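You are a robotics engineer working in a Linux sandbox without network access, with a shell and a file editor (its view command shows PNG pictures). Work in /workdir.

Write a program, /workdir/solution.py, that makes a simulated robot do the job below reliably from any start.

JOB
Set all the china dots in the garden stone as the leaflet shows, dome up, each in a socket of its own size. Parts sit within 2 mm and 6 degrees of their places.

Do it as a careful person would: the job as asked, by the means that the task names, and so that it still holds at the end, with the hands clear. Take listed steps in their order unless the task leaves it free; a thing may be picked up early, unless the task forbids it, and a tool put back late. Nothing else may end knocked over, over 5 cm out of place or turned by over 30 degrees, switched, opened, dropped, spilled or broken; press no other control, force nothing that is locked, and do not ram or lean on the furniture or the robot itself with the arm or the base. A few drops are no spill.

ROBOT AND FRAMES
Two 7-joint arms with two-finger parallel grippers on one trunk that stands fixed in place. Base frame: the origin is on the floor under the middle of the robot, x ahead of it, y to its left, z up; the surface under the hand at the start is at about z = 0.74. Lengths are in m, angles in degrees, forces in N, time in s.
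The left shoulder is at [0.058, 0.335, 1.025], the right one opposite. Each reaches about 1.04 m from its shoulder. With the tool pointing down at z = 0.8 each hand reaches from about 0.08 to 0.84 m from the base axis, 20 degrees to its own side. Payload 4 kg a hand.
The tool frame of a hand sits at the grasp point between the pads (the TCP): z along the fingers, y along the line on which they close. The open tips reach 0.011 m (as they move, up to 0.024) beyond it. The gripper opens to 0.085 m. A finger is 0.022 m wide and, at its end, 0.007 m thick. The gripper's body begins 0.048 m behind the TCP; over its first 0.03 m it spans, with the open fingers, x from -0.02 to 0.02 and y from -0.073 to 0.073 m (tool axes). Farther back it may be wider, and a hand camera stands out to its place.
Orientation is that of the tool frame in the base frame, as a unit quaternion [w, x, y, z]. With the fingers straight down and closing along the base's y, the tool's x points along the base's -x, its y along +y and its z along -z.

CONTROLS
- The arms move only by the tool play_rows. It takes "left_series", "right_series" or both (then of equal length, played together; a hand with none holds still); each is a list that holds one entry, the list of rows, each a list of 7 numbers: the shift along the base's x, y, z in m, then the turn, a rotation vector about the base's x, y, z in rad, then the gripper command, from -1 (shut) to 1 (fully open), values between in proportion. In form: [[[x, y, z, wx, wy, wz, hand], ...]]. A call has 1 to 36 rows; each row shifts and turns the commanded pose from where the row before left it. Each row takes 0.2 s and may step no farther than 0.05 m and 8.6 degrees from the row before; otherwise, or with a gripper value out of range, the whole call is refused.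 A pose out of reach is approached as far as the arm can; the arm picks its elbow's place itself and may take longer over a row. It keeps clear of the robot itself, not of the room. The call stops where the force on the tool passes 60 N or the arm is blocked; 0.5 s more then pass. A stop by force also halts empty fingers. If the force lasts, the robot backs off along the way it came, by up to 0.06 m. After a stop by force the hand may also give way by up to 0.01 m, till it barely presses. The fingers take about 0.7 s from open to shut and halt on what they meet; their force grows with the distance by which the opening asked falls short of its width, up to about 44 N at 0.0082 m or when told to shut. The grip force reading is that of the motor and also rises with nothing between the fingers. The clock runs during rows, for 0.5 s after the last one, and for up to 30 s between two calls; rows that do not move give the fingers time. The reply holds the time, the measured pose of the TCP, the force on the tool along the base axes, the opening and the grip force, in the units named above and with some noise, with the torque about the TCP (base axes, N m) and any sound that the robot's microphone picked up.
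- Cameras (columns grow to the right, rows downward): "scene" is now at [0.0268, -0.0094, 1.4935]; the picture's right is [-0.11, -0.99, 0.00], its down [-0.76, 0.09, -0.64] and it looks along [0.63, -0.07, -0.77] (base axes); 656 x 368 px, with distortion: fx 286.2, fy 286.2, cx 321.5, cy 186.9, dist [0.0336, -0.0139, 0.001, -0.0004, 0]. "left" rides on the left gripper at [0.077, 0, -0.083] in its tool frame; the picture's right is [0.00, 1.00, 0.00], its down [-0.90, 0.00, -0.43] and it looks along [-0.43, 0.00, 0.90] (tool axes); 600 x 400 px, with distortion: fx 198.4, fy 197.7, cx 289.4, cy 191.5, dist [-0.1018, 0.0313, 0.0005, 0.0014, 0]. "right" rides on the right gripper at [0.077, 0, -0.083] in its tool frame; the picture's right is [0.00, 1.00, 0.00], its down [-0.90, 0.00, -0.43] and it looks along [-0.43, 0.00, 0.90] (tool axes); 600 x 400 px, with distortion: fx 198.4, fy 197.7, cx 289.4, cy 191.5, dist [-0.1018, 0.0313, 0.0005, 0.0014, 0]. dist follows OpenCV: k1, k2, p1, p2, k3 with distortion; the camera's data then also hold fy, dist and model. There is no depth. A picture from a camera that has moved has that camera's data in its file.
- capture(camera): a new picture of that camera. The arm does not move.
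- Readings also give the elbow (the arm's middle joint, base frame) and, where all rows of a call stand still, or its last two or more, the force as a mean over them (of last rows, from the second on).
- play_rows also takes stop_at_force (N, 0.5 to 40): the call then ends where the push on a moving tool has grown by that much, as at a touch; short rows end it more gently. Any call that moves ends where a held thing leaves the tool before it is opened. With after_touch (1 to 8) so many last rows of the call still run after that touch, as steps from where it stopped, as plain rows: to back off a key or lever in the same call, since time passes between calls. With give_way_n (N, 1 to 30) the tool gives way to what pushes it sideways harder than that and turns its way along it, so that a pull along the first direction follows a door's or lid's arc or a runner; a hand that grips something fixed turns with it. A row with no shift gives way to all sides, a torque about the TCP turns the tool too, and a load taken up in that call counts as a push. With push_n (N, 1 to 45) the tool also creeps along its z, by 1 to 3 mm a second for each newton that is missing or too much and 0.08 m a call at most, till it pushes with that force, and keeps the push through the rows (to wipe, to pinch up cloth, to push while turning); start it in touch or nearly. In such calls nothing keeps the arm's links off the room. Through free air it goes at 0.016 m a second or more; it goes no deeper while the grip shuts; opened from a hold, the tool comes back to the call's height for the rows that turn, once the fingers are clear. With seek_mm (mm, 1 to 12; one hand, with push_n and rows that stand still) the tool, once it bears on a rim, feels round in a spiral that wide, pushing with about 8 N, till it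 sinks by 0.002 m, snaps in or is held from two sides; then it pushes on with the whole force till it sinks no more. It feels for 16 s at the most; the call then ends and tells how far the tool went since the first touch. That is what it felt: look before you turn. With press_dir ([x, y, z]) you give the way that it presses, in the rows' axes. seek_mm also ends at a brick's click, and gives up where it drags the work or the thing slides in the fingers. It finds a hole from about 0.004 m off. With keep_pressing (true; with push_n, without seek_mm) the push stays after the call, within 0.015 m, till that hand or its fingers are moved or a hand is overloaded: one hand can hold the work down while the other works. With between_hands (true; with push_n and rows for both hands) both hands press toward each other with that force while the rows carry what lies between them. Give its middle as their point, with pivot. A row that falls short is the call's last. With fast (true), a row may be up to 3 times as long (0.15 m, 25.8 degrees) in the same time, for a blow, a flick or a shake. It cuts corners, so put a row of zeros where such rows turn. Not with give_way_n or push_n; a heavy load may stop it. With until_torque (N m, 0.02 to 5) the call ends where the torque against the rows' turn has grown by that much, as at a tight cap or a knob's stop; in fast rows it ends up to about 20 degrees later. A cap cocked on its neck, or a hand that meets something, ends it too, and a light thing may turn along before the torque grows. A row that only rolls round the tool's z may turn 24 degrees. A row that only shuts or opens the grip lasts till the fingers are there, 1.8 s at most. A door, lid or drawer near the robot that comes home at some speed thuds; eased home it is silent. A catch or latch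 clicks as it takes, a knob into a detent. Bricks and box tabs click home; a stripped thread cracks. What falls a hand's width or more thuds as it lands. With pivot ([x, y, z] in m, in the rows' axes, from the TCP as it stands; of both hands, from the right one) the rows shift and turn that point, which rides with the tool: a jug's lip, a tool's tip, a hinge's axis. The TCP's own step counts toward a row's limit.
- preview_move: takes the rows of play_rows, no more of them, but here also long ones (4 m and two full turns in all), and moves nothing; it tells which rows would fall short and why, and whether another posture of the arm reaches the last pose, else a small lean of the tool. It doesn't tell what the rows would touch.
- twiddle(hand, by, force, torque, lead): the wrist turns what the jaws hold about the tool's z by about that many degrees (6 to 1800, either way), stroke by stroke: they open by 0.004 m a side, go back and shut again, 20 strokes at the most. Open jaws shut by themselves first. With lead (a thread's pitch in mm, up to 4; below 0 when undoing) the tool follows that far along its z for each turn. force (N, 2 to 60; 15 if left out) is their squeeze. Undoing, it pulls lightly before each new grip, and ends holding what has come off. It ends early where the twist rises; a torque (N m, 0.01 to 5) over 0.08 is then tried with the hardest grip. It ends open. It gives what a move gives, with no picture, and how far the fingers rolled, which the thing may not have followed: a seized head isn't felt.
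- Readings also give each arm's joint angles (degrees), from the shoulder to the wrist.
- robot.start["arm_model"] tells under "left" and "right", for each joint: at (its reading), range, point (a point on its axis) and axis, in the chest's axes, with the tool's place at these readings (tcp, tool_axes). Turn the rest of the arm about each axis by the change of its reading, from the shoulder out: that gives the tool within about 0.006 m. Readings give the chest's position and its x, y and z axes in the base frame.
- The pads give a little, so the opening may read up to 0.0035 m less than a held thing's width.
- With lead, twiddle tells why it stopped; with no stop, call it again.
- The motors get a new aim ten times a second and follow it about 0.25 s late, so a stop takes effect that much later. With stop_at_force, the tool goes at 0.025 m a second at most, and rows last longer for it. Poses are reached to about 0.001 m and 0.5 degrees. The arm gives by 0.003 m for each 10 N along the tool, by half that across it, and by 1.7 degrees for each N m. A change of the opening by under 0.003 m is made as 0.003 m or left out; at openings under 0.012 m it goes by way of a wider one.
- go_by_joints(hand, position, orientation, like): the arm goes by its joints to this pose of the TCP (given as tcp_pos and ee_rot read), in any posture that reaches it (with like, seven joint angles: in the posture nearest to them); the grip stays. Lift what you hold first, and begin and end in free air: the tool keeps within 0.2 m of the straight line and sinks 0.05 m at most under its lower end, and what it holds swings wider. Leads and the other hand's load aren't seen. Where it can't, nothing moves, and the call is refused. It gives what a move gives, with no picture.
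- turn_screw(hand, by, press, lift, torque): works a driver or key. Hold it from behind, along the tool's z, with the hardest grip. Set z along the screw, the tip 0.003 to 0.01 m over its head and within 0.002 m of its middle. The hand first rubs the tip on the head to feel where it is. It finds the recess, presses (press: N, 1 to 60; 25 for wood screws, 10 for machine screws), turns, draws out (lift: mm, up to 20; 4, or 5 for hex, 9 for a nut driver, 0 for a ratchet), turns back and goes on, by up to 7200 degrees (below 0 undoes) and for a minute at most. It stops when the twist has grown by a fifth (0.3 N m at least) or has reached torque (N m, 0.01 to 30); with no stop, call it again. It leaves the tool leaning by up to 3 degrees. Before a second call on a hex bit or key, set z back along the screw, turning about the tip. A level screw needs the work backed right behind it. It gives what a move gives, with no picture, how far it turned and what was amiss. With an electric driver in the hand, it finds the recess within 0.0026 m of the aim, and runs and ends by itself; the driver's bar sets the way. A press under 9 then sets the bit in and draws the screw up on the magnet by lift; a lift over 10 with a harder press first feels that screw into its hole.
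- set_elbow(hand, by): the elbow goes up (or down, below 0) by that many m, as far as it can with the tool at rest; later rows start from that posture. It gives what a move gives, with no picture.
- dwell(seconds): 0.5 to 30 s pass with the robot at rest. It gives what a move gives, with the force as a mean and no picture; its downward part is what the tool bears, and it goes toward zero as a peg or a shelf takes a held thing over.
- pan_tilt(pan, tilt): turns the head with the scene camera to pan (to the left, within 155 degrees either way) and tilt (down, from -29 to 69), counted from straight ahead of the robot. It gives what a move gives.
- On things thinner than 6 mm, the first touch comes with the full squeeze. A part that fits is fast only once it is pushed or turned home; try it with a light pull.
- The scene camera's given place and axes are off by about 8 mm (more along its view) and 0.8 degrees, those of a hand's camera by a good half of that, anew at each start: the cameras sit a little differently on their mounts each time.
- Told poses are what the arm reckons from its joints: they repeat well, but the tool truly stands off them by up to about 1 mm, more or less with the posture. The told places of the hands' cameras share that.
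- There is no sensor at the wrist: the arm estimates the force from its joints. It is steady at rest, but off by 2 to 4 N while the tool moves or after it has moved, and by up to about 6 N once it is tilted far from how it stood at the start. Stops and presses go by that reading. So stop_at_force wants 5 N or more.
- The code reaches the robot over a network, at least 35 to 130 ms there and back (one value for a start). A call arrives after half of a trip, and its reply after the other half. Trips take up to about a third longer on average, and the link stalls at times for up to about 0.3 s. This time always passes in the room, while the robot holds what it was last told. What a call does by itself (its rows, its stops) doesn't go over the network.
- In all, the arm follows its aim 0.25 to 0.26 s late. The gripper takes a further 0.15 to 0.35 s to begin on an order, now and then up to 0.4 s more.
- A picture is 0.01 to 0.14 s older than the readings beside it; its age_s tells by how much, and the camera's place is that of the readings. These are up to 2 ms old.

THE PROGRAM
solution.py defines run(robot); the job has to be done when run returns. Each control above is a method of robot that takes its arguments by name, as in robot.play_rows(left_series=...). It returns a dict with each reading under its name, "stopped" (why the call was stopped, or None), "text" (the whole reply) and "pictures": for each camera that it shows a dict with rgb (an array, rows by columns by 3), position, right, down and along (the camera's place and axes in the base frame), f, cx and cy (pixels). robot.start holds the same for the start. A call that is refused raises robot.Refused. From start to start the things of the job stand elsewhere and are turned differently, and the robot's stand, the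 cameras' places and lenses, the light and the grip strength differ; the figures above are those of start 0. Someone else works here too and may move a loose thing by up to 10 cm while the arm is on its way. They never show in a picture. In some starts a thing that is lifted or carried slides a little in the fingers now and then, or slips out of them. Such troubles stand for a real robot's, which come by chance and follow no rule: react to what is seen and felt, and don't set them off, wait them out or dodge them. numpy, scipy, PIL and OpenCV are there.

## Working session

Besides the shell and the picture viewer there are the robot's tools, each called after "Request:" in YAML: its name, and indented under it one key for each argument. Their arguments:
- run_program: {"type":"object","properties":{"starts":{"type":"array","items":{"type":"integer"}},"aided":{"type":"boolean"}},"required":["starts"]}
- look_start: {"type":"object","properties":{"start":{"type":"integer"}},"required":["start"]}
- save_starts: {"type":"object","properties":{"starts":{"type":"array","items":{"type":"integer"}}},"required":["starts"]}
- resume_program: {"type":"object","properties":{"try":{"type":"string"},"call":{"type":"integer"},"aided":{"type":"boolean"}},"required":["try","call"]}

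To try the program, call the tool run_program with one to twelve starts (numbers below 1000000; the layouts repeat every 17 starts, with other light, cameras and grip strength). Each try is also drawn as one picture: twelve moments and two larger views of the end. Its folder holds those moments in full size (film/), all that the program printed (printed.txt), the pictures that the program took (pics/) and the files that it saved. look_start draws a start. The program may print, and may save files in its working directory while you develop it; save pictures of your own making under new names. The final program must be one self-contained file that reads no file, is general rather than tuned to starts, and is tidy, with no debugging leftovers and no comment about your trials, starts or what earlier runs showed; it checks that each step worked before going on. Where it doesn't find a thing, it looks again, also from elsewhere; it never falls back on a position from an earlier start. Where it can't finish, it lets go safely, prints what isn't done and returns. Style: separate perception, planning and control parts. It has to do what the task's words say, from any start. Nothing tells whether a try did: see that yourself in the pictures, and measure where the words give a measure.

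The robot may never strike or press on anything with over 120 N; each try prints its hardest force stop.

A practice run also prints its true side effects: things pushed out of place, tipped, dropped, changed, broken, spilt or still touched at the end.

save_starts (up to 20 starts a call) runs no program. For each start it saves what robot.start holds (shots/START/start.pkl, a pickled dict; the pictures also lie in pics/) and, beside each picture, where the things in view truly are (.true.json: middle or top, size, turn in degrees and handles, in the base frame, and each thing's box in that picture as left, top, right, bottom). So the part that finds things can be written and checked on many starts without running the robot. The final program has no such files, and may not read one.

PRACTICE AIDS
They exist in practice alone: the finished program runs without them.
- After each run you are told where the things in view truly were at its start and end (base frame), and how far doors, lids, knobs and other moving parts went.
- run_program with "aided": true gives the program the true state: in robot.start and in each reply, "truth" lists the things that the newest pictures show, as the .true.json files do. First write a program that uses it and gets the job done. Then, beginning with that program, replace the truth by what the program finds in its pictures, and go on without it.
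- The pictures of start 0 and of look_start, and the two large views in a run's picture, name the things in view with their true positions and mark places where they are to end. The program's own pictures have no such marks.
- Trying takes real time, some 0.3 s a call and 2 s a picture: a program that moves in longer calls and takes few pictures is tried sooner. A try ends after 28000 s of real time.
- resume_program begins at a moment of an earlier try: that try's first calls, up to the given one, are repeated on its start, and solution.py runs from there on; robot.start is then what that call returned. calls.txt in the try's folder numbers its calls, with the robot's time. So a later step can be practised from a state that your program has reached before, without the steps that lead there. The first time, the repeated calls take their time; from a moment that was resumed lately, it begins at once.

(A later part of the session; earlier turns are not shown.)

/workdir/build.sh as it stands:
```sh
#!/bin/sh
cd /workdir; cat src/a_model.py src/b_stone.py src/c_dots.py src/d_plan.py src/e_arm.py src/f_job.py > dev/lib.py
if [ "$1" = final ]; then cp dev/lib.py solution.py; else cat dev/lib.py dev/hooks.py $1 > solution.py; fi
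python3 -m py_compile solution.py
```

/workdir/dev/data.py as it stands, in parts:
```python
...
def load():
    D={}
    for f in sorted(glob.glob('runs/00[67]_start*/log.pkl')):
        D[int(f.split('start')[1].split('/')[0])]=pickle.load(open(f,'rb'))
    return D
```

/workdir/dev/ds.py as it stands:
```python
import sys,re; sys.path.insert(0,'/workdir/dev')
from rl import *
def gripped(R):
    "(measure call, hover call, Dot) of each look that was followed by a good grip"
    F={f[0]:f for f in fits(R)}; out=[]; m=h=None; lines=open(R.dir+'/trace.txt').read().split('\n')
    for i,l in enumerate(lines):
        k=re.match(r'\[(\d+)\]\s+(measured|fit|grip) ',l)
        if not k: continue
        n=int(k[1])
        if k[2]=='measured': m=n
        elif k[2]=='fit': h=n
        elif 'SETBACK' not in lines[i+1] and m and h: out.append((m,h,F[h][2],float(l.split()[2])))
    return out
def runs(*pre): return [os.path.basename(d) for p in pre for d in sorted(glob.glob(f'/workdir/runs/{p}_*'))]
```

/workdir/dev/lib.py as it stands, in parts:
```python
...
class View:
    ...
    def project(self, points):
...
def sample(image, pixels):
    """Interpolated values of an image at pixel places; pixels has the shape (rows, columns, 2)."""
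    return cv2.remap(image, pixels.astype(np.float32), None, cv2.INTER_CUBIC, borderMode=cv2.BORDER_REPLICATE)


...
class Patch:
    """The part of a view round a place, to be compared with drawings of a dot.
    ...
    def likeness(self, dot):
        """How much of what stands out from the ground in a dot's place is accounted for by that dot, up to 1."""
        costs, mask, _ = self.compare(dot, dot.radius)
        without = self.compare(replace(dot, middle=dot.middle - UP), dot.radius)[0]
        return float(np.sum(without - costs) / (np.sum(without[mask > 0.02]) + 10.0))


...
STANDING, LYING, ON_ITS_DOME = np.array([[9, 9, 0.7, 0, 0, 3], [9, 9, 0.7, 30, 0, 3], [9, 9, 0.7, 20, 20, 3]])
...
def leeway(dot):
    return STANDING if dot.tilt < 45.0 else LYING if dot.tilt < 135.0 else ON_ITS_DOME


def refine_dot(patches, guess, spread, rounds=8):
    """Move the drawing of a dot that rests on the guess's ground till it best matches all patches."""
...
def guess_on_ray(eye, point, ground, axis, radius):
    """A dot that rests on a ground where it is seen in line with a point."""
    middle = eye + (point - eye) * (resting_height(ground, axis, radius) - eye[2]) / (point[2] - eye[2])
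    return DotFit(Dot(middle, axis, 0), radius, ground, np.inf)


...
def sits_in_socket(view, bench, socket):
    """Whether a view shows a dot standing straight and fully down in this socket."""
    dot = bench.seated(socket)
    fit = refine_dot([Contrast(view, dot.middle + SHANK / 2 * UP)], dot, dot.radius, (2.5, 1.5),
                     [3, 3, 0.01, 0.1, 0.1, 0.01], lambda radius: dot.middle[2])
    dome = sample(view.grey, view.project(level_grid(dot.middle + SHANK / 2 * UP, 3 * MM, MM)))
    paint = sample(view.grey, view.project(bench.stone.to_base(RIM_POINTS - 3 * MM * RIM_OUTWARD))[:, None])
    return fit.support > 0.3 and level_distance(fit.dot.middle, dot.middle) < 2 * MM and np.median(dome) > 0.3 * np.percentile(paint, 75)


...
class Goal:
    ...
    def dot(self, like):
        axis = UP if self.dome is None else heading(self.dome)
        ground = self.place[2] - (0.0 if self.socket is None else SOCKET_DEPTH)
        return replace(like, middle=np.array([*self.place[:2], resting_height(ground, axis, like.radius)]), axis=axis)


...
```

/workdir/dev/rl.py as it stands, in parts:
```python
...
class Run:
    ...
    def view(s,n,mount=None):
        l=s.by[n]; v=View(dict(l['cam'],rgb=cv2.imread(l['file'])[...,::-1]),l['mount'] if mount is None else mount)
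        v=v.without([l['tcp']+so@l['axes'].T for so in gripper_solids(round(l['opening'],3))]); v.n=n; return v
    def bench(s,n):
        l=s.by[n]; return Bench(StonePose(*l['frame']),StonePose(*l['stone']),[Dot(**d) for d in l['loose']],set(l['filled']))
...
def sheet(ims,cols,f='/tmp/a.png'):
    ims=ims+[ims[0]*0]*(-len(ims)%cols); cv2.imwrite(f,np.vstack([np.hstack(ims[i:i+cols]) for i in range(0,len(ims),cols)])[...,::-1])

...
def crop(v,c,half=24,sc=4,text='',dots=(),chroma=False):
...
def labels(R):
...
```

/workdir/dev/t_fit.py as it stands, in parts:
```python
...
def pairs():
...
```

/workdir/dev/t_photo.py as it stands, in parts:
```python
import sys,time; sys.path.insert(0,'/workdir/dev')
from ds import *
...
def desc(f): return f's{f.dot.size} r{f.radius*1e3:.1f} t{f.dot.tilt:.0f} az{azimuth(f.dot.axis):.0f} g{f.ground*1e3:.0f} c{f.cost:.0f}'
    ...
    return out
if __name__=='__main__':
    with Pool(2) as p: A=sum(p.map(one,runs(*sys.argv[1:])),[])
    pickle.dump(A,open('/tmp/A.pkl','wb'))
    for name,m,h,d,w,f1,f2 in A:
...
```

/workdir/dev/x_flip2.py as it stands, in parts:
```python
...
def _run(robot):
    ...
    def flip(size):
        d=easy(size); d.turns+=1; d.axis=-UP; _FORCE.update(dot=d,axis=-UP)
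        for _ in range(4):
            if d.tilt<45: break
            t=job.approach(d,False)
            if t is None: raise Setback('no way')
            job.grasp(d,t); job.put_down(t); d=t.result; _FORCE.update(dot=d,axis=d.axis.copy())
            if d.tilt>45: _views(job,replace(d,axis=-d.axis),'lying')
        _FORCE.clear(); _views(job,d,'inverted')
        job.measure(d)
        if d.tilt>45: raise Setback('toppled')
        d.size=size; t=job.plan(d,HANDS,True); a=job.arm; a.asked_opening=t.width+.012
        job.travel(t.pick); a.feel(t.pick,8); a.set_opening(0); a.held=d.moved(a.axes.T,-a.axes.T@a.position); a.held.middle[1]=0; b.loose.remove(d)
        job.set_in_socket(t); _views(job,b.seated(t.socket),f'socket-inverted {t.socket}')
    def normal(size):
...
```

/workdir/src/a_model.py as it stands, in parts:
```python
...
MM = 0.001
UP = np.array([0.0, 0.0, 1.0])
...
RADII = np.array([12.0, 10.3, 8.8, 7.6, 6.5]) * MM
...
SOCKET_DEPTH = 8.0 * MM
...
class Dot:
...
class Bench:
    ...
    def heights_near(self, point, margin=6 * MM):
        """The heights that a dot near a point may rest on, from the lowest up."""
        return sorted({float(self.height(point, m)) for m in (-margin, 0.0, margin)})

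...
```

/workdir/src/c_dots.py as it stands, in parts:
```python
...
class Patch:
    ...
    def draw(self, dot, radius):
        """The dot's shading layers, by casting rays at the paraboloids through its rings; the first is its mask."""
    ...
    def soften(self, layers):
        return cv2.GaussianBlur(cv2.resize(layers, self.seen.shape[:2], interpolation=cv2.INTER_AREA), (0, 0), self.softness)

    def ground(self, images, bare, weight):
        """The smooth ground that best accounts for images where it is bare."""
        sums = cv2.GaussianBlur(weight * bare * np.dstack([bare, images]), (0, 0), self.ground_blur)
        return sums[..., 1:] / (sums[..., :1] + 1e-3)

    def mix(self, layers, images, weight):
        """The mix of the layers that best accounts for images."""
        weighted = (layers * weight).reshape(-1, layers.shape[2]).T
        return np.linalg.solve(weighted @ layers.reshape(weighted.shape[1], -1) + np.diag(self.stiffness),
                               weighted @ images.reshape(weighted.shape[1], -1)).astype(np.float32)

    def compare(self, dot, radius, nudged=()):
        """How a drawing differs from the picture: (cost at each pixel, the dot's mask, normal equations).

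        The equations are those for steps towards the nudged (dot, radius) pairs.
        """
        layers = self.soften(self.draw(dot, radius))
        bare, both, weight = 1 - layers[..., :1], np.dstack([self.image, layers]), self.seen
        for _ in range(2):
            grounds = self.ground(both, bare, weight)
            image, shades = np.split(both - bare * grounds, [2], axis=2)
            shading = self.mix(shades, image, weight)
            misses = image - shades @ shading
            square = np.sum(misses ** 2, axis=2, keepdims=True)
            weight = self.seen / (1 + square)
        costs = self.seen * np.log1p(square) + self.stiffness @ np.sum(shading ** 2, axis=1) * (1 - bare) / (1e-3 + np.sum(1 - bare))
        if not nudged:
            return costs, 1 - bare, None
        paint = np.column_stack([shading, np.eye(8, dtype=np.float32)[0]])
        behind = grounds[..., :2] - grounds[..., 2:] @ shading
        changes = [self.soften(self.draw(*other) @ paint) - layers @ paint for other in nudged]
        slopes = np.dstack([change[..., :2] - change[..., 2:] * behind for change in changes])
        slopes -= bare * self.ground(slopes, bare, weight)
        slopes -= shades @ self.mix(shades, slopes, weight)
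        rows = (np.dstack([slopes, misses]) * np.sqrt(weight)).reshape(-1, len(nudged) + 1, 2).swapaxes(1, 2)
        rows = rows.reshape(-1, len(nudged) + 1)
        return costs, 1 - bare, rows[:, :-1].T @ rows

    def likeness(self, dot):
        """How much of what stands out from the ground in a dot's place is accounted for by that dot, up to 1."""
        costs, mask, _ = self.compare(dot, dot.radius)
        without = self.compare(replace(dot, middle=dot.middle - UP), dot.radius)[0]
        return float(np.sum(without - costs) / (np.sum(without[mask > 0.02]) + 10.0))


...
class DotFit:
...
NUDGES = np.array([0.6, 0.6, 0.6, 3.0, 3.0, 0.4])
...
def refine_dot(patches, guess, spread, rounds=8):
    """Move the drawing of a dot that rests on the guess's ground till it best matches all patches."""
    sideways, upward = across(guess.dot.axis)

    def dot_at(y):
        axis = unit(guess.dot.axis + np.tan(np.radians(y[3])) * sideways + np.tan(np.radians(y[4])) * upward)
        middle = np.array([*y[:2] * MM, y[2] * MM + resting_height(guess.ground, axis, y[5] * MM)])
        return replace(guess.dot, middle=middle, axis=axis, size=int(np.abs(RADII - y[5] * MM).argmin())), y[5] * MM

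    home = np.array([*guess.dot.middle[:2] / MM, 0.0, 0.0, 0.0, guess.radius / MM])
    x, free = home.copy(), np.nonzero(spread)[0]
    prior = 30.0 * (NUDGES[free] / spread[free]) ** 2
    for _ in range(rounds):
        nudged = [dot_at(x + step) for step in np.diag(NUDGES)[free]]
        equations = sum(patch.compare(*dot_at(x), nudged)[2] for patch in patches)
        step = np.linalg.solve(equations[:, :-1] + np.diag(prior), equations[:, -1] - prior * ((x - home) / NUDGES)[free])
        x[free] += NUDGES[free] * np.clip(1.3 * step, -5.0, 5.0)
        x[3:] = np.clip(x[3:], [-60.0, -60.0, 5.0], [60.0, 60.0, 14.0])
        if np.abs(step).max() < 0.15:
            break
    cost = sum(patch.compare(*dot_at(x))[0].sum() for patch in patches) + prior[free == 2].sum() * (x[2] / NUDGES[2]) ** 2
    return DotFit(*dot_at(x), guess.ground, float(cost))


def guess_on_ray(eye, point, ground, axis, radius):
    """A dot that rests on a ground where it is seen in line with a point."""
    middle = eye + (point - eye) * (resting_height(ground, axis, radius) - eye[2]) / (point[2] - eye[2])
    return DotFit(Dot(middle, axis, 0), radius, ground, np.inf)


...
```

View /tmp/a.png

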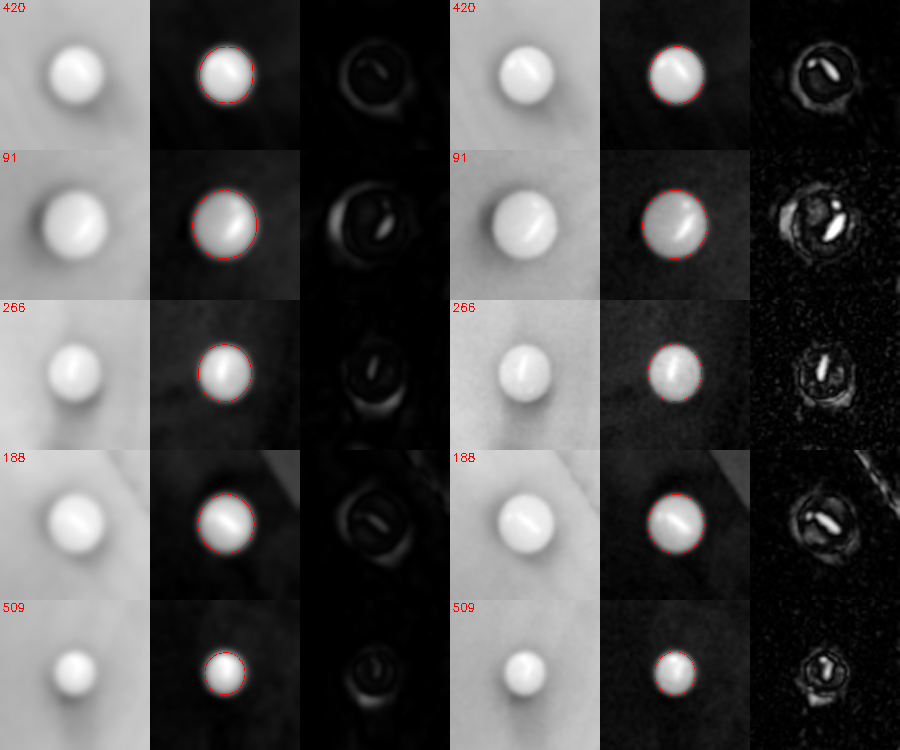

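```bash
cd /workdir && python3 - <<'E'
s=open('src/c_dots.py').read()
a=s.index('''        changes = [self.soften('''); b=s.index("    def likeness")
s=s[:a]+'''        changes = [self.soften((self.draw(*ahead) - self.draw(*back)) @ paint / 2) for back, ahead in nudged]
        slopes = np.dstack([change[..., :2] - change[..., 2:] * behind for change in changes])
        slopes -= bare * self.ground(slopes, bare, weight)
        left, right = (terms.reshape(-1, terms.shape[2] // 2, 2) for terms in
                       (slopes * weight, np.dstack([slopes - shades @ self.mix(shades, slopes, weight), misses])))
        return costs, 1 - bare, np.tensordot(left, right, axes=([0, 2], [0, 2]))

'''+s[b:]
s=s.replace("The equations are those for steps towards the nudged (dot, radius) pairs.","The equations are for steps in the ways that nudged shows: for each, a (dot, radius) back and ahead.")
a=s.index("    home = np.array([*guess"); b=s.index("def guess_on_ray")
s=s[:a]+'''    def cost_at(y):
        return sum(patch.compare(*dot_at(y))[0].sum() for patch in patches) + prior @ ((y - home) / NUDGES)[free] ** 2

    home = np.array([*guess.dot.middle[:2] / MM, 0.0, 0.0, 0.0, guess.radius / MM])
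    x, free = home, np.nonzero(spread)[0]
    nudges, prior = np.diag(NUDGES)[free], 30.0 * (NUDGES[free] / spread[free]) ** 2
    cost = cost_at(x)
    for _ in range(rounds):
        nudged = [(dot_at(x - nudge), dot_at(x + nudge)) for nudge in nudges]
        equations = sum(patch.compare(*dot_at(x), nudged)[2] for patch in patches)
        step = np.linalg.solve(equations[:, :-1] + np.diag(prior), equations[:, -1] - prior * ((x - home) / NUDGES)[free])
        trials = [x + np.clip(times * step, -6.0, 6.0) @ nudges for times in (1.0, 2.5)]
        lower, better = min(((cost_at(trial), trial) for trial in trials), key=lambda entry: entry[0])
        gain = cost - lower
        if gain > 0.0:
            cost, x = lower, better
        if gain < 2.0:
            break
    return DotFit(*dot_at(x), guess.ground, float(cost))


'''+s[b:]
s=s.replace('''        return replace(guess.dot, middle=middle, axis=axis, size=int(np.abs(RADII - y[5] * MM).argmin())), y[5] * MM''','''        return replace(guess.dot, middle=middle, axis=axis, size=int(np.abs(RADII - y[5] * MM).argmin())), max(y[5], 4.0) * MM''')
open('src/c_dots.py','w').write(s)
E
./build.sh; time OMP_NUM_THREADS=1 python3 dev/t_photo.py 010
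```

```text
start17 47 62 s0 t90 az88 | s0 r12.0 t90 az-92 g741 c1126 L0.87 m348 | s0 r12.0 t90 az-92 g741 c1747 L0.58 m333
start17 282 284 s1 t90 az-92 | s1 r10.3 t90 az-91 g741 c969 L0.90 m151 | s1 r10.3 t90 az-91 g741 c1457 L0.79 m152
start17 328 330 s1 t90 az176 | s1 r10.3 t90 az-3 g741 c915 L0.71 m-46 | s1 r10.3 t90 az177 g741 c2282 L0.58 m240
start17 345 347 s1 t90 az170 | s1 r10.3 t90 az169 g739 c752 L0.78 m102 | s1 r10.3 t90 az170 g739 c2907 L0.75 m499
start17 441 443 s2 t90 az94 | s2 r8.8 t90 az94 g739 c612 L0.87 m16 | s2 r8.8 t90 az93 g739 c1437 L0.78 m42
start17 585 587 s4 t0 az0 | s4 r6.5 t0 az0 g749 c523 L0.91 m59 | s4 r6.5 t0 az0 g749 c997 L0.71 m171
start17 604 606 s4 t0 az0 | s4 r6.5 t0 az0 g748 c462 L0.79 m54 | s4 r6.5 t0 az0 g748 c803 L0.75 m58
start17 671 673 s0 t0 az0 | s0 r12.0 t0 az0 g741 c619 L0.89 m85 | s0 r12.0 t167 az-11 g741 c1063 L0.77 m178
start18 286 288 s2 t90 az96 | s1 r10.3 t90 az96 g740 c1094 L0.70 m16 | s2 r8.8 t90 az-84 g740 c2204 L0.65 m-10
start18 419 421 s3 t90 az91 | s2 r8.8 t90 az90 g740 c877 L0.63 m46 | s2 r8.8 t90 az90 g740 c1888 L0.43 m13
start18 472 474 s4 t0 az0 | s4 r6.5 t0 az0 g749 c610 L0.90 m14 | s4 r6.5 t0 az0 g749 c1169 L0.61 m115
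start18 491 493 s4 t0 az0 | s4 r6.5 t0 az0 g749 c605 L0.78 m6 | s4 r6.5 t0 az0 g749 c1164 L0.72 m68
start21 112 114 s1 t90 az-176 | s1 r10.3 t90 az-177 g740 c1040 L0.88 m150 | s1 r10.3 t90 az-177 g740 c2350 L0.70 m183
start21 129 131 s1 t90 az-171 | s1 r10.3 t90 az-172 g739 c785 L0.83 m71 | s1 r10.3 t90 az-171 g739 c2575 L0.79 m257
start21 206 208 s2 t0 az0 | s2 r8.8 t0 az0 g749 c730 L0.69 m39 | s2 r8.8 t0 az0 g749 c1217 L0.69 m191
start21 640 642 s4 t0 az0 | s4 r6.5 t0 az0 g749 c509 L0.92 m28 | s4 r6.5 t0 az0 g749 c900 L0.71 m102
start21 659 661 s4 t0 az0 | s4 r6.5 t0 az0 g749 c495 L0.95 m53 | s4 r6.5 t0 az0 g749 c863 L0.77 m151
start22 309 311 s2 t0 az0 | s2 r8.8 t0 az0 g749 c630 L0.90 m57 | s2 r8.8 t0 az0 g749 c3041 L0.59 m344
start22 330 332 s2 t90 az-89 | s1 r10.3 t90 az91 g740 c1785 L0.51 m486 | s1 r10.3 t90 az91 g740 c2979 L0.36 m172
start22 345 347 s2 t90 az172 | s1 r10.3 t90 az169 g749 c1006 L0.59 m6 | s2 r8.8 t90 az170 g749 c2096 L0.63 m229
start22 444 446 s3 t90 az176 | s2 r8.8 t90 az176 g740 c1658 L0.65 m50 | s3 r7.6 t90 az176 g740 c3453 L0.70 m102
start22 459 461 s3 t90 az-172 | s3 r7.6 t90 az-170 g749 c892 L0.83 m101 | s3 r7.6 t90 az-170 g749 c2043 L0.62 m224
start23 265 268 s3 t90 az179 | s1 r10.3 t90 az-1 g740 c1662 L0.37 m281 | s2 r8.8 t90 az180 g740 c2911 L0.42 m206
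start23 281 283 s3 t90 az-167 | s2 r8.8 t90 az-167 g749 c869 L0.66 m-7 | s3 r7.6 t90 az-167 g749 c1421 L0.70 m322
start23 422 424 s4 t0 az0 | s4 r6.5 t0 az0 g749 c736 L0.90 m60 | s4 r6.5 t0 az0 g749 c1340 L0.75 m156
start23 441 443 s4 t0 az0 | s4 r6.5 t0 az0 g749 c511 L0.88 m37 | s4 r6.5 t0 az0 g749 c1051 L0.73 m116
start25 263 268 s3 t90 az180 | s2 r8.8 t90 az179 g739 c1472 L0.83 m37 | s3 r7.6 t90 az179 g739 c3136 L0.71 m20
start25 281 283 s3 t90 az-167 | s3 r7.6 t90 az-168 g748 c559 L0.90 m104 | s3 r7.6 t90 az-168 g748 c1190 L0.72 m274
start25 416 418 s4 t0 az0 | s4 r6.5 t0 az0 g748 c468 L0.87 m34 | s4 r6.5 t0 az0 g748 c885 L0.74 m92
start25 440 442 s4 t0 az0 | s4 r6.5 t0 az0 g748 c469 L0.93 m51 | s4 r6.5 t0 az0 g748 c832 L0.73 m93
start26 125 127 s1 t90 az180 | s1 r10.3 t90 az179 g739 c1260 L0.76 m236 | s1 r10.3 t90 az180 g739 c2976 L0.53 m496
start26 188 190 s2 t90 az-96 | s1 r10.3 t90 az-96 g740 c1622 L0.48 m76 | s2 r8.8 t90 az-96 g740 c2237 L0.67 m119
start26 203 205 s2 t90 az177 | s1 r10.3 t90 az176 g749 c1019 L0.52 m13 | s2 r8.8 t90 az177 g749 c1812 L0.55 m251
start26 417 419 s4 t0 az0 | s4 r6.5 t0 az0 g748 c471 L0.91 m30 | s4 r6.5 t0 az0 g748 c867 L0.77 m126
start26 436 438 s4 t0 az0 | s4 r6.5 t0 az0 g748 c528 L0.83 m12 | s4 r6.5 t0 az0 g748 c1001 L0.77 m134
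start28 68 79 s0 t90 az-89 | s0 r12.0 t90 az92 g740 c871 L0.82 m37 | s0 r12.0 t90 az92 g740 c1613 L0.47 m76
start28 113 115 s0 t0 az0 | s0 r12.0 t168 az31 g740 c804 L0.88 m19 | s0 r12.0 t168 az24 g740 c1406 L0.83 m368
start28 133 135 s0 t0 az0 | s0 r12.0 t167 az173 g749 c875 L0.73 m27 | s0 r12.0 t167 az172 g749 c1681 L0.53 m228
start28 298 300 s2 t90 az-92 | s1 r10.3 t90 az-93 g740 c1444 L0.66 m130 | s2 r8.8 t90 az-93 g740 c2091 L0.87 m257
start28 313 315 s2 t90 az166 | s1 r10.3 t90 az166 g749 c871 L0.67 m37 | s2 r8.8 t90 az166 g749 c1400 L0.68 m401
168 t 0.49 L [0.37 0.53 0.67 0.81 0.91] margin [-46.   8.  37. 165.] dr [-0.25 -0.18  0.02  0.88  2.14] dxy [0.13 0.35 1.78]
168 t 1.12 L [0.36 0.43 0.53 0.67 0.76] margin [-10.  47. 130. 328.] dr [-0.29 -0.19  0.01  0.23  1.58] dxy [0.11 0.23 1.78]
real	2m32.759s
user	4m46.788s
sys	0m2.203s
```

```bash
cd /workdir && cat >> dev/t_photo.py <<'E'
def show(p,dot,r,text='',S=150):
    c,m,_=p.compare(dot,r); y=p.image[...,0]; y=(y/y.max())**1.5; k=p.image[...,1]; k=(k-k.min())/np.ptp(k)
    ims=[cv2.cvtColor(cv2.resize((np.clip(i,0,1)*255).astype(np.uint8),(S,S),interpolation=cv2.INTER_CUBIC),cv2.COLOR_GRAY2RGB) for i in (y,k,c[...,0]/3)]
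    mm=cv2.resize(m,(S,S),interpolation=cv2.INTER_CUBIC); e=(np.abs(mm-.5)<.04)
    ims[1][e]=(255,0,0); cv2.putText(ims[0],text,(2,11),0,.38,(255,0,0),1); return np.hstack(ims)
E
cat > /tmp/l.py <<'E'
import sys; sys.path.insert(0,'/workdir/dev')
from t_photo import *
A=pickle.load(open('/tmp/A.pkl','rb')); ims=[]
for name,m in (('010_start18',286),('010_start18',419),('010_start22',330),('010_start23',265),('010_start25',263),('010_start28',313)):
    a=[a for a in A if a[0]==name and a[1]==m][0]; R=Run(name); d=a[3]; f=a[6]; g=f.ground
    for n in a[1:3]:
        ps=[Patch(R.view(n),d.middle,g)]
        print(name,n,d.radius*1e3,[[round(refine_dot(ps,DotFit(replace(d,axis=sg*d.axis),r,g,0),LYING*[1,1,1,1,1,0]).cost) for r in d.radius+np.array([-1,-.5,0,.5,1,1.5,2])*MM] for sg in (1,-1)])
        o=refine_dot(ps,DotFit(d,d.radius,g,0),LYING*[1,1,1,1,1,0]); ims.append(show(ps[0],o.dot,d.radius,str(n)))
sheet(ims,2)
E
python3 /tmp/l.py
```

```text
010_start18 286 8.8 [[1021, 950, 931, 951, 965, 991, 1045], [1106, 1026, 1007, 1028, 1054, 1086, 1156]]
010_start18 288 8.8 [[1159, 1069, 1065, 1086, 1119, 1115, 1126], [1173, 1075, 1071, 1094, 1127, 1145, 1157]]
010_start18 419 7.6 [[1041, 951, 874, 825, 797, 798, 808], [1080, 933, 845, 828, 840, 862, 907]]
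010_start18 421 7.6 [[899, 834, 826, 854, 863, 858, 880], [906, 823, 838, 864, 920, 960, 931]]
010_start22 330 8.8 [[1786, 1649, 1628, 1713, 1680, 1682, 1756], [2059, 1875, 1768, 1763, 1705, 1647, 1648]]
010_start22 332 8.8 [[950, 838, 772, 783, 793, 819, 861], [1028, 922, 870, 937, 980, 1031, 1091]]
010_start23 265 7.6 [[1446, 1336, 1284, 1347, 1407, 1478, 1540], [1590, 1537, 1488, 1513, 1467, 1462, 1464]]
010_start23 268 7.6 [[1204, 1129, 1138, 1172, 1197, 1227, 1267], [1221, 1190, 1196, 1238, 1253, 1252, 1287]]
010_start25 263 7.6 [[1407, 1333, 1313, 1332, 1342, 1370, 1440], [1409, 1327, 1327, 1360, 1385, 1412, 1496]]
010_start25 268 7.6 [[1532, 1489, 1481, 1494, 1518, 1556, 1620], [1555, 1514, 1512, 1526, 1541, 1576, 1626]]
010_start28 313 8.8 [[987, 798, 675, 713, 747, 832, 955], [1155, 994, 839, 840, 870, 937, 1054]]
010_start28 315 8.8 [[733, 616, 555, 584, 662, 775, 956], [899, 824, 798, 843, 923, 1051, 1280]]
```

View /tmp/a.png

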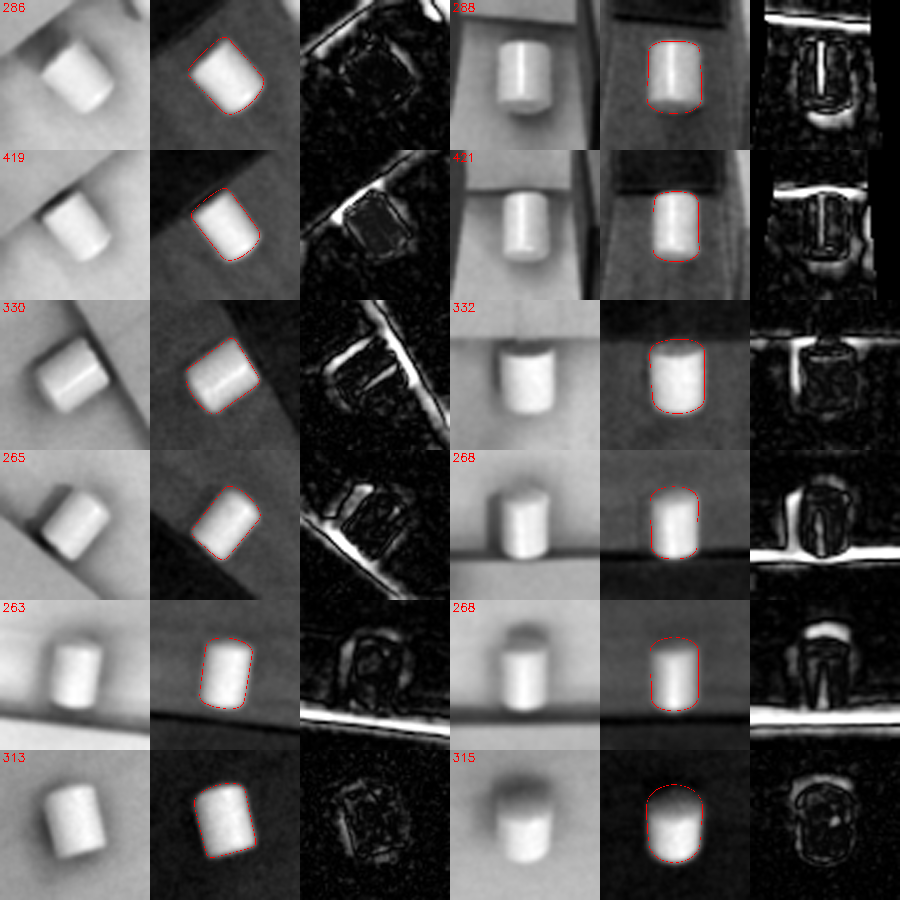

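```bash
cd /workdir && cat > dev/mkcases.py <<'E'
import sys; sys.path.insert(0,'/workdir/dev')
from t_photo import *
C=[]; rng=np.random.default_rng(1); ims=[]
def add(name,R,ns,d,kind,g=None):
    b=R.bench(ns[0]); best=None
    for g in ([g] if g else b.heights_near(d.middle,3*MM)):
        ps=[Patch(R.view(n),d.middle,g if kind[:3]!='soc' else g+SOCKET_DEPTH) for n in ns]
        if kind[:3]!='soc':
            o=refine_dot([Patch(R.view(n),d.middle,g,False) for n in ns],DotFit(d,d.radius,g,0),leeway(d)*[1,1,1,1,1,0]) if name[:3]=='012' else DotFit(d,d.radius,g,0)
        else: o=DotFit(d,d.radius,g,0)
        o=refine_dot(ps,o,leeway(d)*[1,1,1,1,1,0],15)
        if best is None or o.cost<best.cost: best=o
    L=[round(p.likeness(best.dot),2) for p in ps]
    C.append((name,ns,dict(middle=best.dot.middle,axis=best.dot.axis,size=best.dot.size),best.ground,kind))
    if name[:3]=='012' or min(L)<.45: print(name,ns,kind,desc(best),L)
for name in runs('010'):
    R=Run(name); G=gripped(R)
    for m,h,d,w in G:
        key=(name[9:],m)
        if key in (('17',47),('28',68)): d.axis=-d.axis
        if key in (('17',671),('28',113),('28',133)): add(name,R,[m,h],replace(d,axis=-UP),'inverted')
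        elif d.tilt>45: add(name,R,[m,h],d,'lying')
        elif rng.random()<.12+.25*(d.size==4): add(name,R,[m,h],d,'standing')
for name in runs('012'):
    R=Run(name)
    for kind,ns,d in labels(R):
        if not ns: continue
        if kind=='lying': add(name,R,ns,d,kind)
        elif kind=='inverted': add(name,R,ns,replace(d,axis=-UP),kind)
        elif kind=='socket-inverted': add(name,R,ns,replace(d,axis=-UP),kind,R.bench(ns[0]).stone.origin[2]-SOCKET_DEPTH)
pickle.dump(C,open('dev/cases.pkl','wb')); print(len(C))
E
time OMP_NUM_THREADS=1 python3 dev/mkcases.py | sed 's/012_start//'
```

```text
010_start28 [68, 79] lying s0 r12.0 t90 az92 g740 c1951 [0.82, 0.35]
36 [63, 65, 67, 69, 71] lying s0 r12.0 t90 az6 g748 c2941 [0.96, 0.87, 0.89, 0.87, 0.66]
36 [88, 90, 92, 94, 96] inverted s0 r12.0 t166 az160 g739 c4020 [0.74, 0.0, 0.88, 0.59, 0.65]
36 [114, 116, 118, 120, 122] socket-inverted s0 r12.0 t180 az0 g767 c21878 [-0.46, -0.93, -1.51, -0.17, -0.74]
37 [61, 63, 65, 67, 69] lying s0 r12.0 t90 az-8 g740 c3957 [0.76, 0.79, 0.83, 0.41, 0.6]
37 [92, 94, 96, 98, 100] lying s1 r10.3 t90 az3 g749 c2804 [0.97, 0.86, 0.99, 0.71, 0.81]
37 [117, 119, 121, 123, 125] inverted s1 r10.3 t167 az-161 g740 c3109 [0.87, 0.46, 0.94, 0.66, 0.74]
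37 [143, 145, 147, 149, 151] socket-inverted s1 r10.3 t180 az0 g768 c23014 [-1.42, -1.55, -2.22, -0.65, -0.87]
37 [168, 170, 172, 174, 176] lying s2 r8.8 t90 az2 g748 c2625 [0.96, 0.82, 1.03, 0.85, 0.82]
37 [193, 195, 197, 199, 201] inverted s2 r8.8 t167 az-62 g739 c3046 [0.63, 0.63, 0.66, 0.73, 0.72]
37 [235, 237, 239, 241, 243] lying s3 r7.6 t90 az8 g740 c2846 [0.87, 0.77, 0.85, 0.74, 0.76]
37 [268, 270, 272, 274, 276] lying s4 r6.5 t90 az-5 g740 c3004 [0.88, 0.82, 0.9, 0.78, 0.74]
37 [295, 297, 299, 301] inverted s4 r6.5 t168 az-52 g740 c1610 [0.8, 0.88, 0.69, 0.79]
37 [319, 321, 323, 325, 327] socket-inverted s4 r6.5 t175 az-25 g769 c15279 [0.72, 0.75, 0.76, 0.59, 0.69]
41 [63, 65, 67, 69, 71] lying s0 r12.0 t90 az12 g748 c3421 [0.76, 0.75, 0.8, 0.51, 0.72]
41 [88, 90, 92, 94, 96] inverted s0 r12.0 t176 az-14 g739 c3588 [0.8, 0.66, 0.96, 0.77, 0.38]
41 [130, 132, 134, 136, 138] lying s1 r10.3 t90 az12 g748 c3065 [0.77, 0.85, 0.77, 0.68, 0.75]
41 [155, 157, 159, 161, 163] inverted s1 r10.3 t167 az64 g739 c3197 [0.76, 0.8, 0.88, 0.75, 0.49]
44 [61, 63, 65, 67, 69] lying s0 r12.0 t90 az-8 g748 c3447 [0.87, 0.81, 0.96, 0.79, 0.74]
44 [86, 88, 90, 92, 94] inverted s0 r12.0 t173 az-169 g739 c3050 [0.82, 0.87, 1.04, 0.22, 1.0]
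44 [112, 114, 116, 118] socket-inverted s0 r12.0 t171 az124 g768 c9374 [0.23, 0.9, 0.44, 0.75]
44 [135, 137, 139, 141, 143] lying s1 r10.3 t90 az-9 g748 c2956 [0.96, 0.89, 0.97, 0.76, 0.84]
44 [160, 162, 164, 166, 168] inverted s1 r10.3 t167 az148 g739 c2425 [0.88, 0.88, 0.99, 0.65, 0.9]
44 [186, 188, 190, 192, 194] socket-inverted s1 r10.3 t180 az0 g768 c19607 [-0.19, -0.5, -0.53, -0.31, 0.03]
44 [216, 218, 220, 222, 224] lying s3 r7.6 t90 az-9 g748 c2748 [0.9, 0.99, 0.95, 0.7, 0.9]
47 [61, 63, 65, 67, 69] lying s0 r12.0 t90 az-7 g749 c3907 [0.78, 0.91, 0.9, 0.34, 0.72]
47 [86, 88, 90, 92, 94] inverted s0 r12.0 t167 az-119 g740 c3687 [0.52, 0.86, 0.92, 0.62, 0.82]
47 [112, 114, 116, 118, 120] socket-inverted s0 r12.0 t180 az0 g769 c20993 [-1.24, -1.42, -1.28, -0.75, -0.38]
47 [137, 139, 141, 143, 145] lying s1 r10.3 t90 az-8 g749 c3470 [0.86, 0.89, 0.9, 0.52, 0.76]
47 [162, 164, 166, 168, 170] inverted s1 r10.3 t168 az-23 g740 c3447 [0.66, 0.88, 0.9, 0.71, 0.76]
75
real	0m21.495s
user	0m21.029s
sys	0m0.429s
```

```bash
cd /workdir && cat > /tmp/l.py <<'E'
import sys; sys.path.insert(0,'/workdir/dev')
from t_photo import *
C=pickle.load(open('dev/cases.pkl','rb')); ims=[]
for name,ns,d,g,kind in C:
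    if kind[:3]=='soc':
        R=Run(name); d=Dot(**d)
        for n in (ns+ns)[:5]: ims.append(crop(R.view(n),d.middle,32,3,f'{name[9:]} {n}',[d]))
sheet(ims,5)
E
python3 /tmp/l.py; grep -h -B8 "LABEL socket" runs/012_start36/trace.txt runs/012_start47/trace.txt | cut -c1-150
```

```text
[99]   plan left pick [417.0, 195.0, 773.0] yaw -11 lean 0 put [573.0, 87.0, 802.0] yaw 4 lean 0 socket 9 cost 2.5
[101]   felt False  F [-0.6, -0.9, -0.3] open 36.4
[102]   grip 24.1 41.5 J [47.8, 40.7, 39.1, 119.6, 134.8, -35.5, 34.3] elbow [251.0, 129.0, 1341.0]
[105]   stone ([-0.5, 0.1, -1.2], np.float64(-0.09), 446)
[106]   felt False foot-socket (ahead,side,up) [0.7, -0.3, 4.9] F [0.0, -0.9, 0.3] open 24.1
[107]   stone ([0.5, -0.4, -0.2], np.float64(0.05), 407)
[107]   foot -1.8
[109]   felt False foot-socket (ahead,side,up) [3.1, 0.8, -7.5] F [0.0, 1.1, 9.4] open 24.1
[122] LABEL socket-inverted 9 112 122 s0 [573.0, 86.9, 776.1] tilt 0 az 0
--
[97]   plan right pick [415.0, -206.0, 773.0] yaw 10 lean 0 put [573.0, -120.0, 802.0] yaw -7 lean 0 socket 8 cost 2.5
[99]   felt False  F [0.1, 0.9, 0.1] open 36.5
[100]   grip 25.2 39.4 J [43.4, 38.8, 34.5, 120.5, 138.9, -32.8, 30.7] elbow [258.0, -152.0, 1350.0]
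[103]   stone ([0.4, 0.0, 0.5], np.float64(0.09), 442)
[104]   felt False foot-socket (ahead,side,up) [-0.4, -0.3, 4.9] F [0.5, 1.2, -0.3] open 24.7
[105]   stone ([-0.4, -0.0, -0.4], np.float64(0.01), 403)
[105]   foot -0.8
[107]   felt False foot-socket (ahead,side,up) [2.1, 1.2, -7.5] F [1.2, 1.4, 10.4] open 24.7
[120] LABEL socket-inverted 8 110 120 s0 [573.1, -119.8, 778.3] tilt 0 az 0
```

View /tmp/a.png

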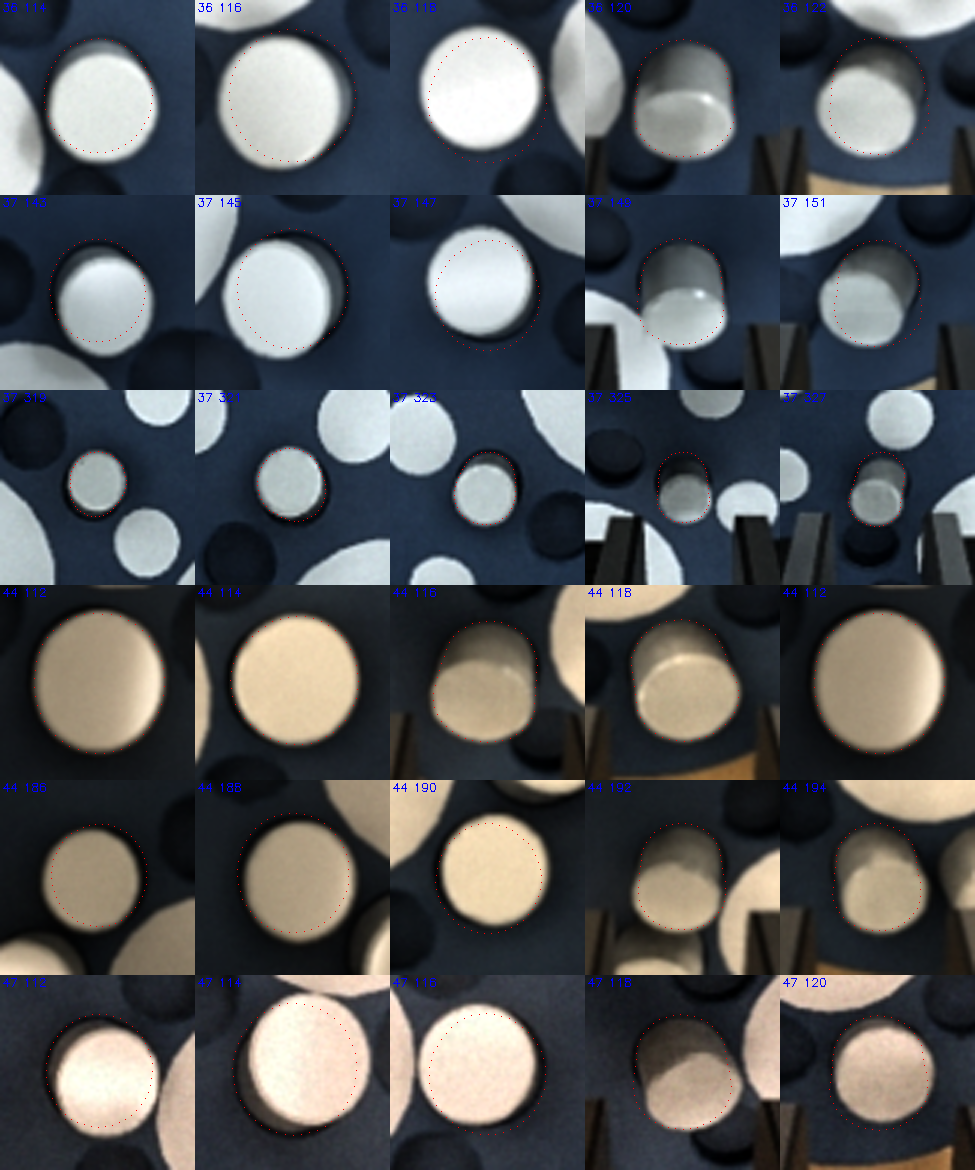

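```bash
cd /workdir && cat > dev/tune2.py <<'E'
import sys; sys.path.insert(0,'/workdir/dev')
from t_photo import *
import lib
P=dict(chroma=2.0,tol=.08,sep=0,bg=2.5,soft=1.05,grain=.7,stiff=1.,dark=1.,shine=1.,spread=[10.0, 0.5, 0.2, 0.2, 0.3, 0.15, 0.15, 0.2],cs=1.,bgc=None,log=0)
class TP(Patch):
    def __init__(self, view, place, floor, fine=True):
        Patch.__init__(self,view,place,floor,fine)
        grain, self.softness, self.ground_blur, tolerance = (P['grain'], P['soft'], P['bg'], P['tol']) if fine else (1.5, 1.7, 6.0, 0.25)
        centre=view.project(place); half=self.seen.shape[0]//2
        pixels = np.round(centre) + np.stack(np.meshgrid(*[np.arange(-half, half + 1.0)] * 2), axis=-1)
        rgb = cv2.GaussianBlur(sample(view.rgb, pixels), (0, 0), grain)
        yellow, blue = rgb[..., :2].mean(axis=2), rgb[..., 2]
        colour = P['chroma'] * (blue - np.median(blue / (yellow + 1)) * yellow)
        if P['log']: colour=P['chroma']*(blue/(yellow+8))*np.median(yellow)
        im=np.dstack([yellow, colour]); 
        contrast=np.percentile(np.linalg.norm(im-np.median(im,axis=(0,1)),axis=2)[self.seen[...,0]>0],97)
        self.image = (im / (tolerance * contrast + 0.1)).astype(np.float32)
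        self.stiffness = P['stiff']*10/np.array(P['spread'])**2 * (tolerance*.44) ** 2
    def mix(self, layers, images, weight):
        out=np.zeros((8,images.shape[2]),np.float32)
        for c in range(2):
            weighted = (layers * weight[...,c:c+1]).reshape(-1, 8).T
            out[:,c::2]=np.linalg.solve(weighted @ layers.reshape(-1, 8) + np.diag(self.stiffness*(P['cs'] if c else 1)), weighted @ images[...,c::2].reshape(weighted.shape[1], -1))
        return out
    def gr(self,images,bare,weight,c):
        sums = cv2.GaussianBlur(weight[...,c:c+1] * bare * np.dstack([bare, images]), (0, 0), (P['bgc'] or self.ground_blur) if c else self.ground_blur)
        return sums[..., 1:] / (sums[..., :1] + 1e-3)
    def compare(self, dot, radius, nudged=()):
        layers = self.soften(self.draw(dot, radius))
        bare, weight = 1 - layers[..., :1], np.dstack([self.seen]*2)
        for _ in range(2):
            misses=[]; S=[]; shading=[]; behind=[]
            for c in range(2):
                both=np.dstack([self.image[...,c],layers]); G=self.gr(both,bare,weight,c); rest=both-bare*G
                A=rest[...,1:].reshape(-1,8); W=(A*weight[...,c].reshape(-1,1)).T; N=W@A+np.diag(self.stiffness*(P['cs'] if c else 1))
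                k=np.linalg.solve(N,W@rest[...,0].ravel()).astype(np.float32); shading.append(k); S.append((A,W,N))
                misses.append(rest[...,0]-rest[...,1:]@k); behind.append(G[...,0]-G[...,1:]@k)
            misses=np.dstack(misses); shading=np.array(shading).T; behind=np.dstack(behind)
            sq=misses**2
            asym=np.where(misses[...,:1]<0,1+(P['dark']-1)*bare,1+(P['shine']-1)*(1-bare))
            sc=np.dstack([asym,np.ones_like(asym)]).astype(np.float32)
            if P['sep']: weight=self.seen*sc/(1+sq); cost=np.sum(sc*np.log1p(sq),axis=2,keepdims=True)
            else: t=np.sum(sq*sc,axis=2,keepdims=True); weight=self.seen*sc/(1+t); cost=np.log1p(t)
        costs = self.seen * cost + self.stiffness @ (shading ** 2 @ [1,P['cs']]) * (1 - bare) / (1e-3 + np.sum(1 - bare))
        self.shading=shading
        if not nudged: return costs, 1 - bare, None
        paint = np.column_stack([shading, np.eye(8, dtype=np.float32)[0]])
        changes = [self.soften((self.draw(*ahead) - self.draw(*back)) @ paint / 2) for back, ahead in nudged]
        E=0
        for c in range(2):
            J=np.dstack([ch[...,c]-ch[...,2]*behind[...,c] for ch in changes]); J=(J-bare*self.gr(J,bare,weight,c)).reshape(-1,len(nudged))
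            A,W,N=S[c]; E=E+(J*weight[...,c].reshape(-1,1)).T@np.column_stack([J-A@np.linalg.solve(N,W@J),misses[...,c].ravel()])
        return costs, 1 - bare, E
C=pickle.load(open('/workdir/dev/cases.pkl','rb')); RR={}; SETS=[]
for name,ns,d,g,kind in C:
    if kind[:3]=='soc': continue
    R=RR.setdefault(name,None) or Run(name); RR[name]=R
    if name[:3]=='010': SETS.append((name,ns,[R.view(n) for n in ns],Dot(**d),g,kind))
    elif kind=='inverted': SETS.append((name,[ns[0],ns[3]],[R.view(n) for n in (ns[0],ns[3])],Dot(**d),g,kind))
def one(k,kw):
    P0=dict(P); P.update(kw)
    name,ns,vs,d,g,kind=SETS[k]; ps=[TP(v,d.middle,g) for v in vs]; out=[]
    for pp in (ps[:1],ps):
        if pp is not ps and kind!='lying' and k%2: out.append(out[0]); continue
        bare=sum(p.compare(replace(d,middle=d.middle-UP),d.radius)[0].sum() for p in pp); c={}
        for ds,sg in product((0,1,-1),(1,-1)):
            if not 0<=d.size+ds<5 or (kind!='lying' and ds and sg<0): continue
            r=RADII[d.size+ds]; ax=sg*d.axis
            if ax[2]>.5: ax=UP
            top=d.middle+.2*d.radius*d.axis-.2*r*ax
            gs=guess_on_ray(pp[0].eye,top,g,ax,r)
            c[ds,sg]=refine_dot(pp,gs,leeway(gs.dot)*[1,1,1,1,1,0],6).cost
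        gain=bare-c[0,1]
        out.append(((c[0,-1]-c[0,1])/gain,(min(v for q,v in c.items() if q[0])-c[0,1])/gain))
    P.update(P0); return out
if __name__=='__main__':
    with Pool(2) as p:
        for kw in eval(sys.argv[1]):
            r=np.array(p.starmap(one,[(k,kw) for k in range(len(SETS))])); ly=np.array([s[5]=='lying' for s in SETS])
            def st(x): return f'{(x<0).sum()}/{np.percentile(x,10)*100:.0f}/{np.median(x)*100:.0f}'
            print(kw,'| lying dir',st(r[ly,0,0]),st(r[ly,1,0]),'size',st(r[ly,0,1]),st(r[ly,1,1]),'| up dir',st(r[~ly,0,0]),st(r[~ly,1,0]),'size',st(r[~ly,0,1]),st(r[~ly,1,1]),flush=True)
E
time OMP_NUM_THREADS=1 python3 dev/tune2.py "[{},dict(sep=1),dict(chroma=4),dict(sep=1,chroma=4),dict(dark=.3),dict(shine=.3),dict(tol=.16),dict(bg=1.7),dict(stiff=5),dict(log=1)]"
```

```text
multiprocessing.pool.RemoteTraceback: 
"""
Traceback (most recent call last):
  File "/workdir/dev/tune2.py", line 64, in one
    if pp is not ps and kind!='lying' and k%2: out.append(out[0]); continue
                                                          ~~~^^^
IndexError: list index out of range
"""

The above exception was the direct cause of the following exception:

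Traceback (most recent call last):
  File "/workdir/dev/tune2.py", line 79, in <module>
    r=np.array(p.starmap(one,[(k,kw) for k in range(len(SETS))])); ly=np.array([s[5]=='lying' for s in SETS])
               ~~~~~~~~~^^^^^^^^^^^^^^^^^^^^^^^^^^^^^^^^^^^^^^^^
IndexError: list index out of range

real	0m12.799s
user	0m17.286s
sys	0m3.373s
```

```bash
cd /workdir && sed -i "/if pp is not ps and kind/d" dev/tune2.py && time OMP_NUM_THREADS=1 python3 dev/tune2.py "[{},dict(sep=1),dict(chroma=4),dict(sep=1,chroma=4),dict(dark=.3),dict(shine=.3),dict(tol=.16),dict(bg=1.7),dict(stiff=5),dict(log=1)]"
```

```text
{} | lying dir 1/4/15 0/4/14 size 1/6/16 0/13/34 | up dir 5/-9/11 1/8/23 size 0/22/46 0/30/55
{'sep': 1} | lying dir 1/3/12 0/3/12 size 1/5/12 0/11/29 | up dir 4/-5/10 1/7/22 size 0/16/42 0/22/46
{'chroma': 4} | lying dir 1/4/14 0/4/13 size 1/5/14 0/16/33 | up dir 4/1/11 0/8/21 size 0/18/52 0/26/54
{'sep': 1, 'chroma': 4} | lying dir 1/3/11 0/3/12 size 1/5/12 0/13/32 | up dir 3/1/11 0/7/20 size 0/16/47 0/22/48
{'dark': 0.3} | lying dir 0/5/16 0/6/16 size 1/10/20 0/18/36 | up dir 5/-7/11 2/9/24 size 0/23/53 0/32/61
{'shine': 0.3} | lying dir 1/3/13 0/3/13 size 2/4/11 0/10/30 | up dir 4/-2/10 1/8/22 size 0/20/43 0/26/48
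{'tol': 0.16} | lying dir 0/5/14 0/6/18 size 1/9/18 0/16/38 | up dir 4/-3/10 1/10/24 size 0/33/48 0/39/53
{'bg': 1.7} | lying dir 0/8/26 0/9/31 size 1/22/36 0/34/57 | up dir 6/-13/18 2/19/40 size 0/42/61 0/63/83
{'stiff': 5} | lying dir 0/7/18 0/9/26 size 1/17/29 0/23/37 | up dir 6/-11/14 1/11/25 size 0/48/73 0/54/74
{'log': 1} | lying dir 0/8/18 0/9/19 size 1/10/17 0/15/39 | up dir 3/2/12 0/6/25 size 0/13/49 0/22/53
real	6m48.333s
user	10m27.272s
sys	2m15.132s
```

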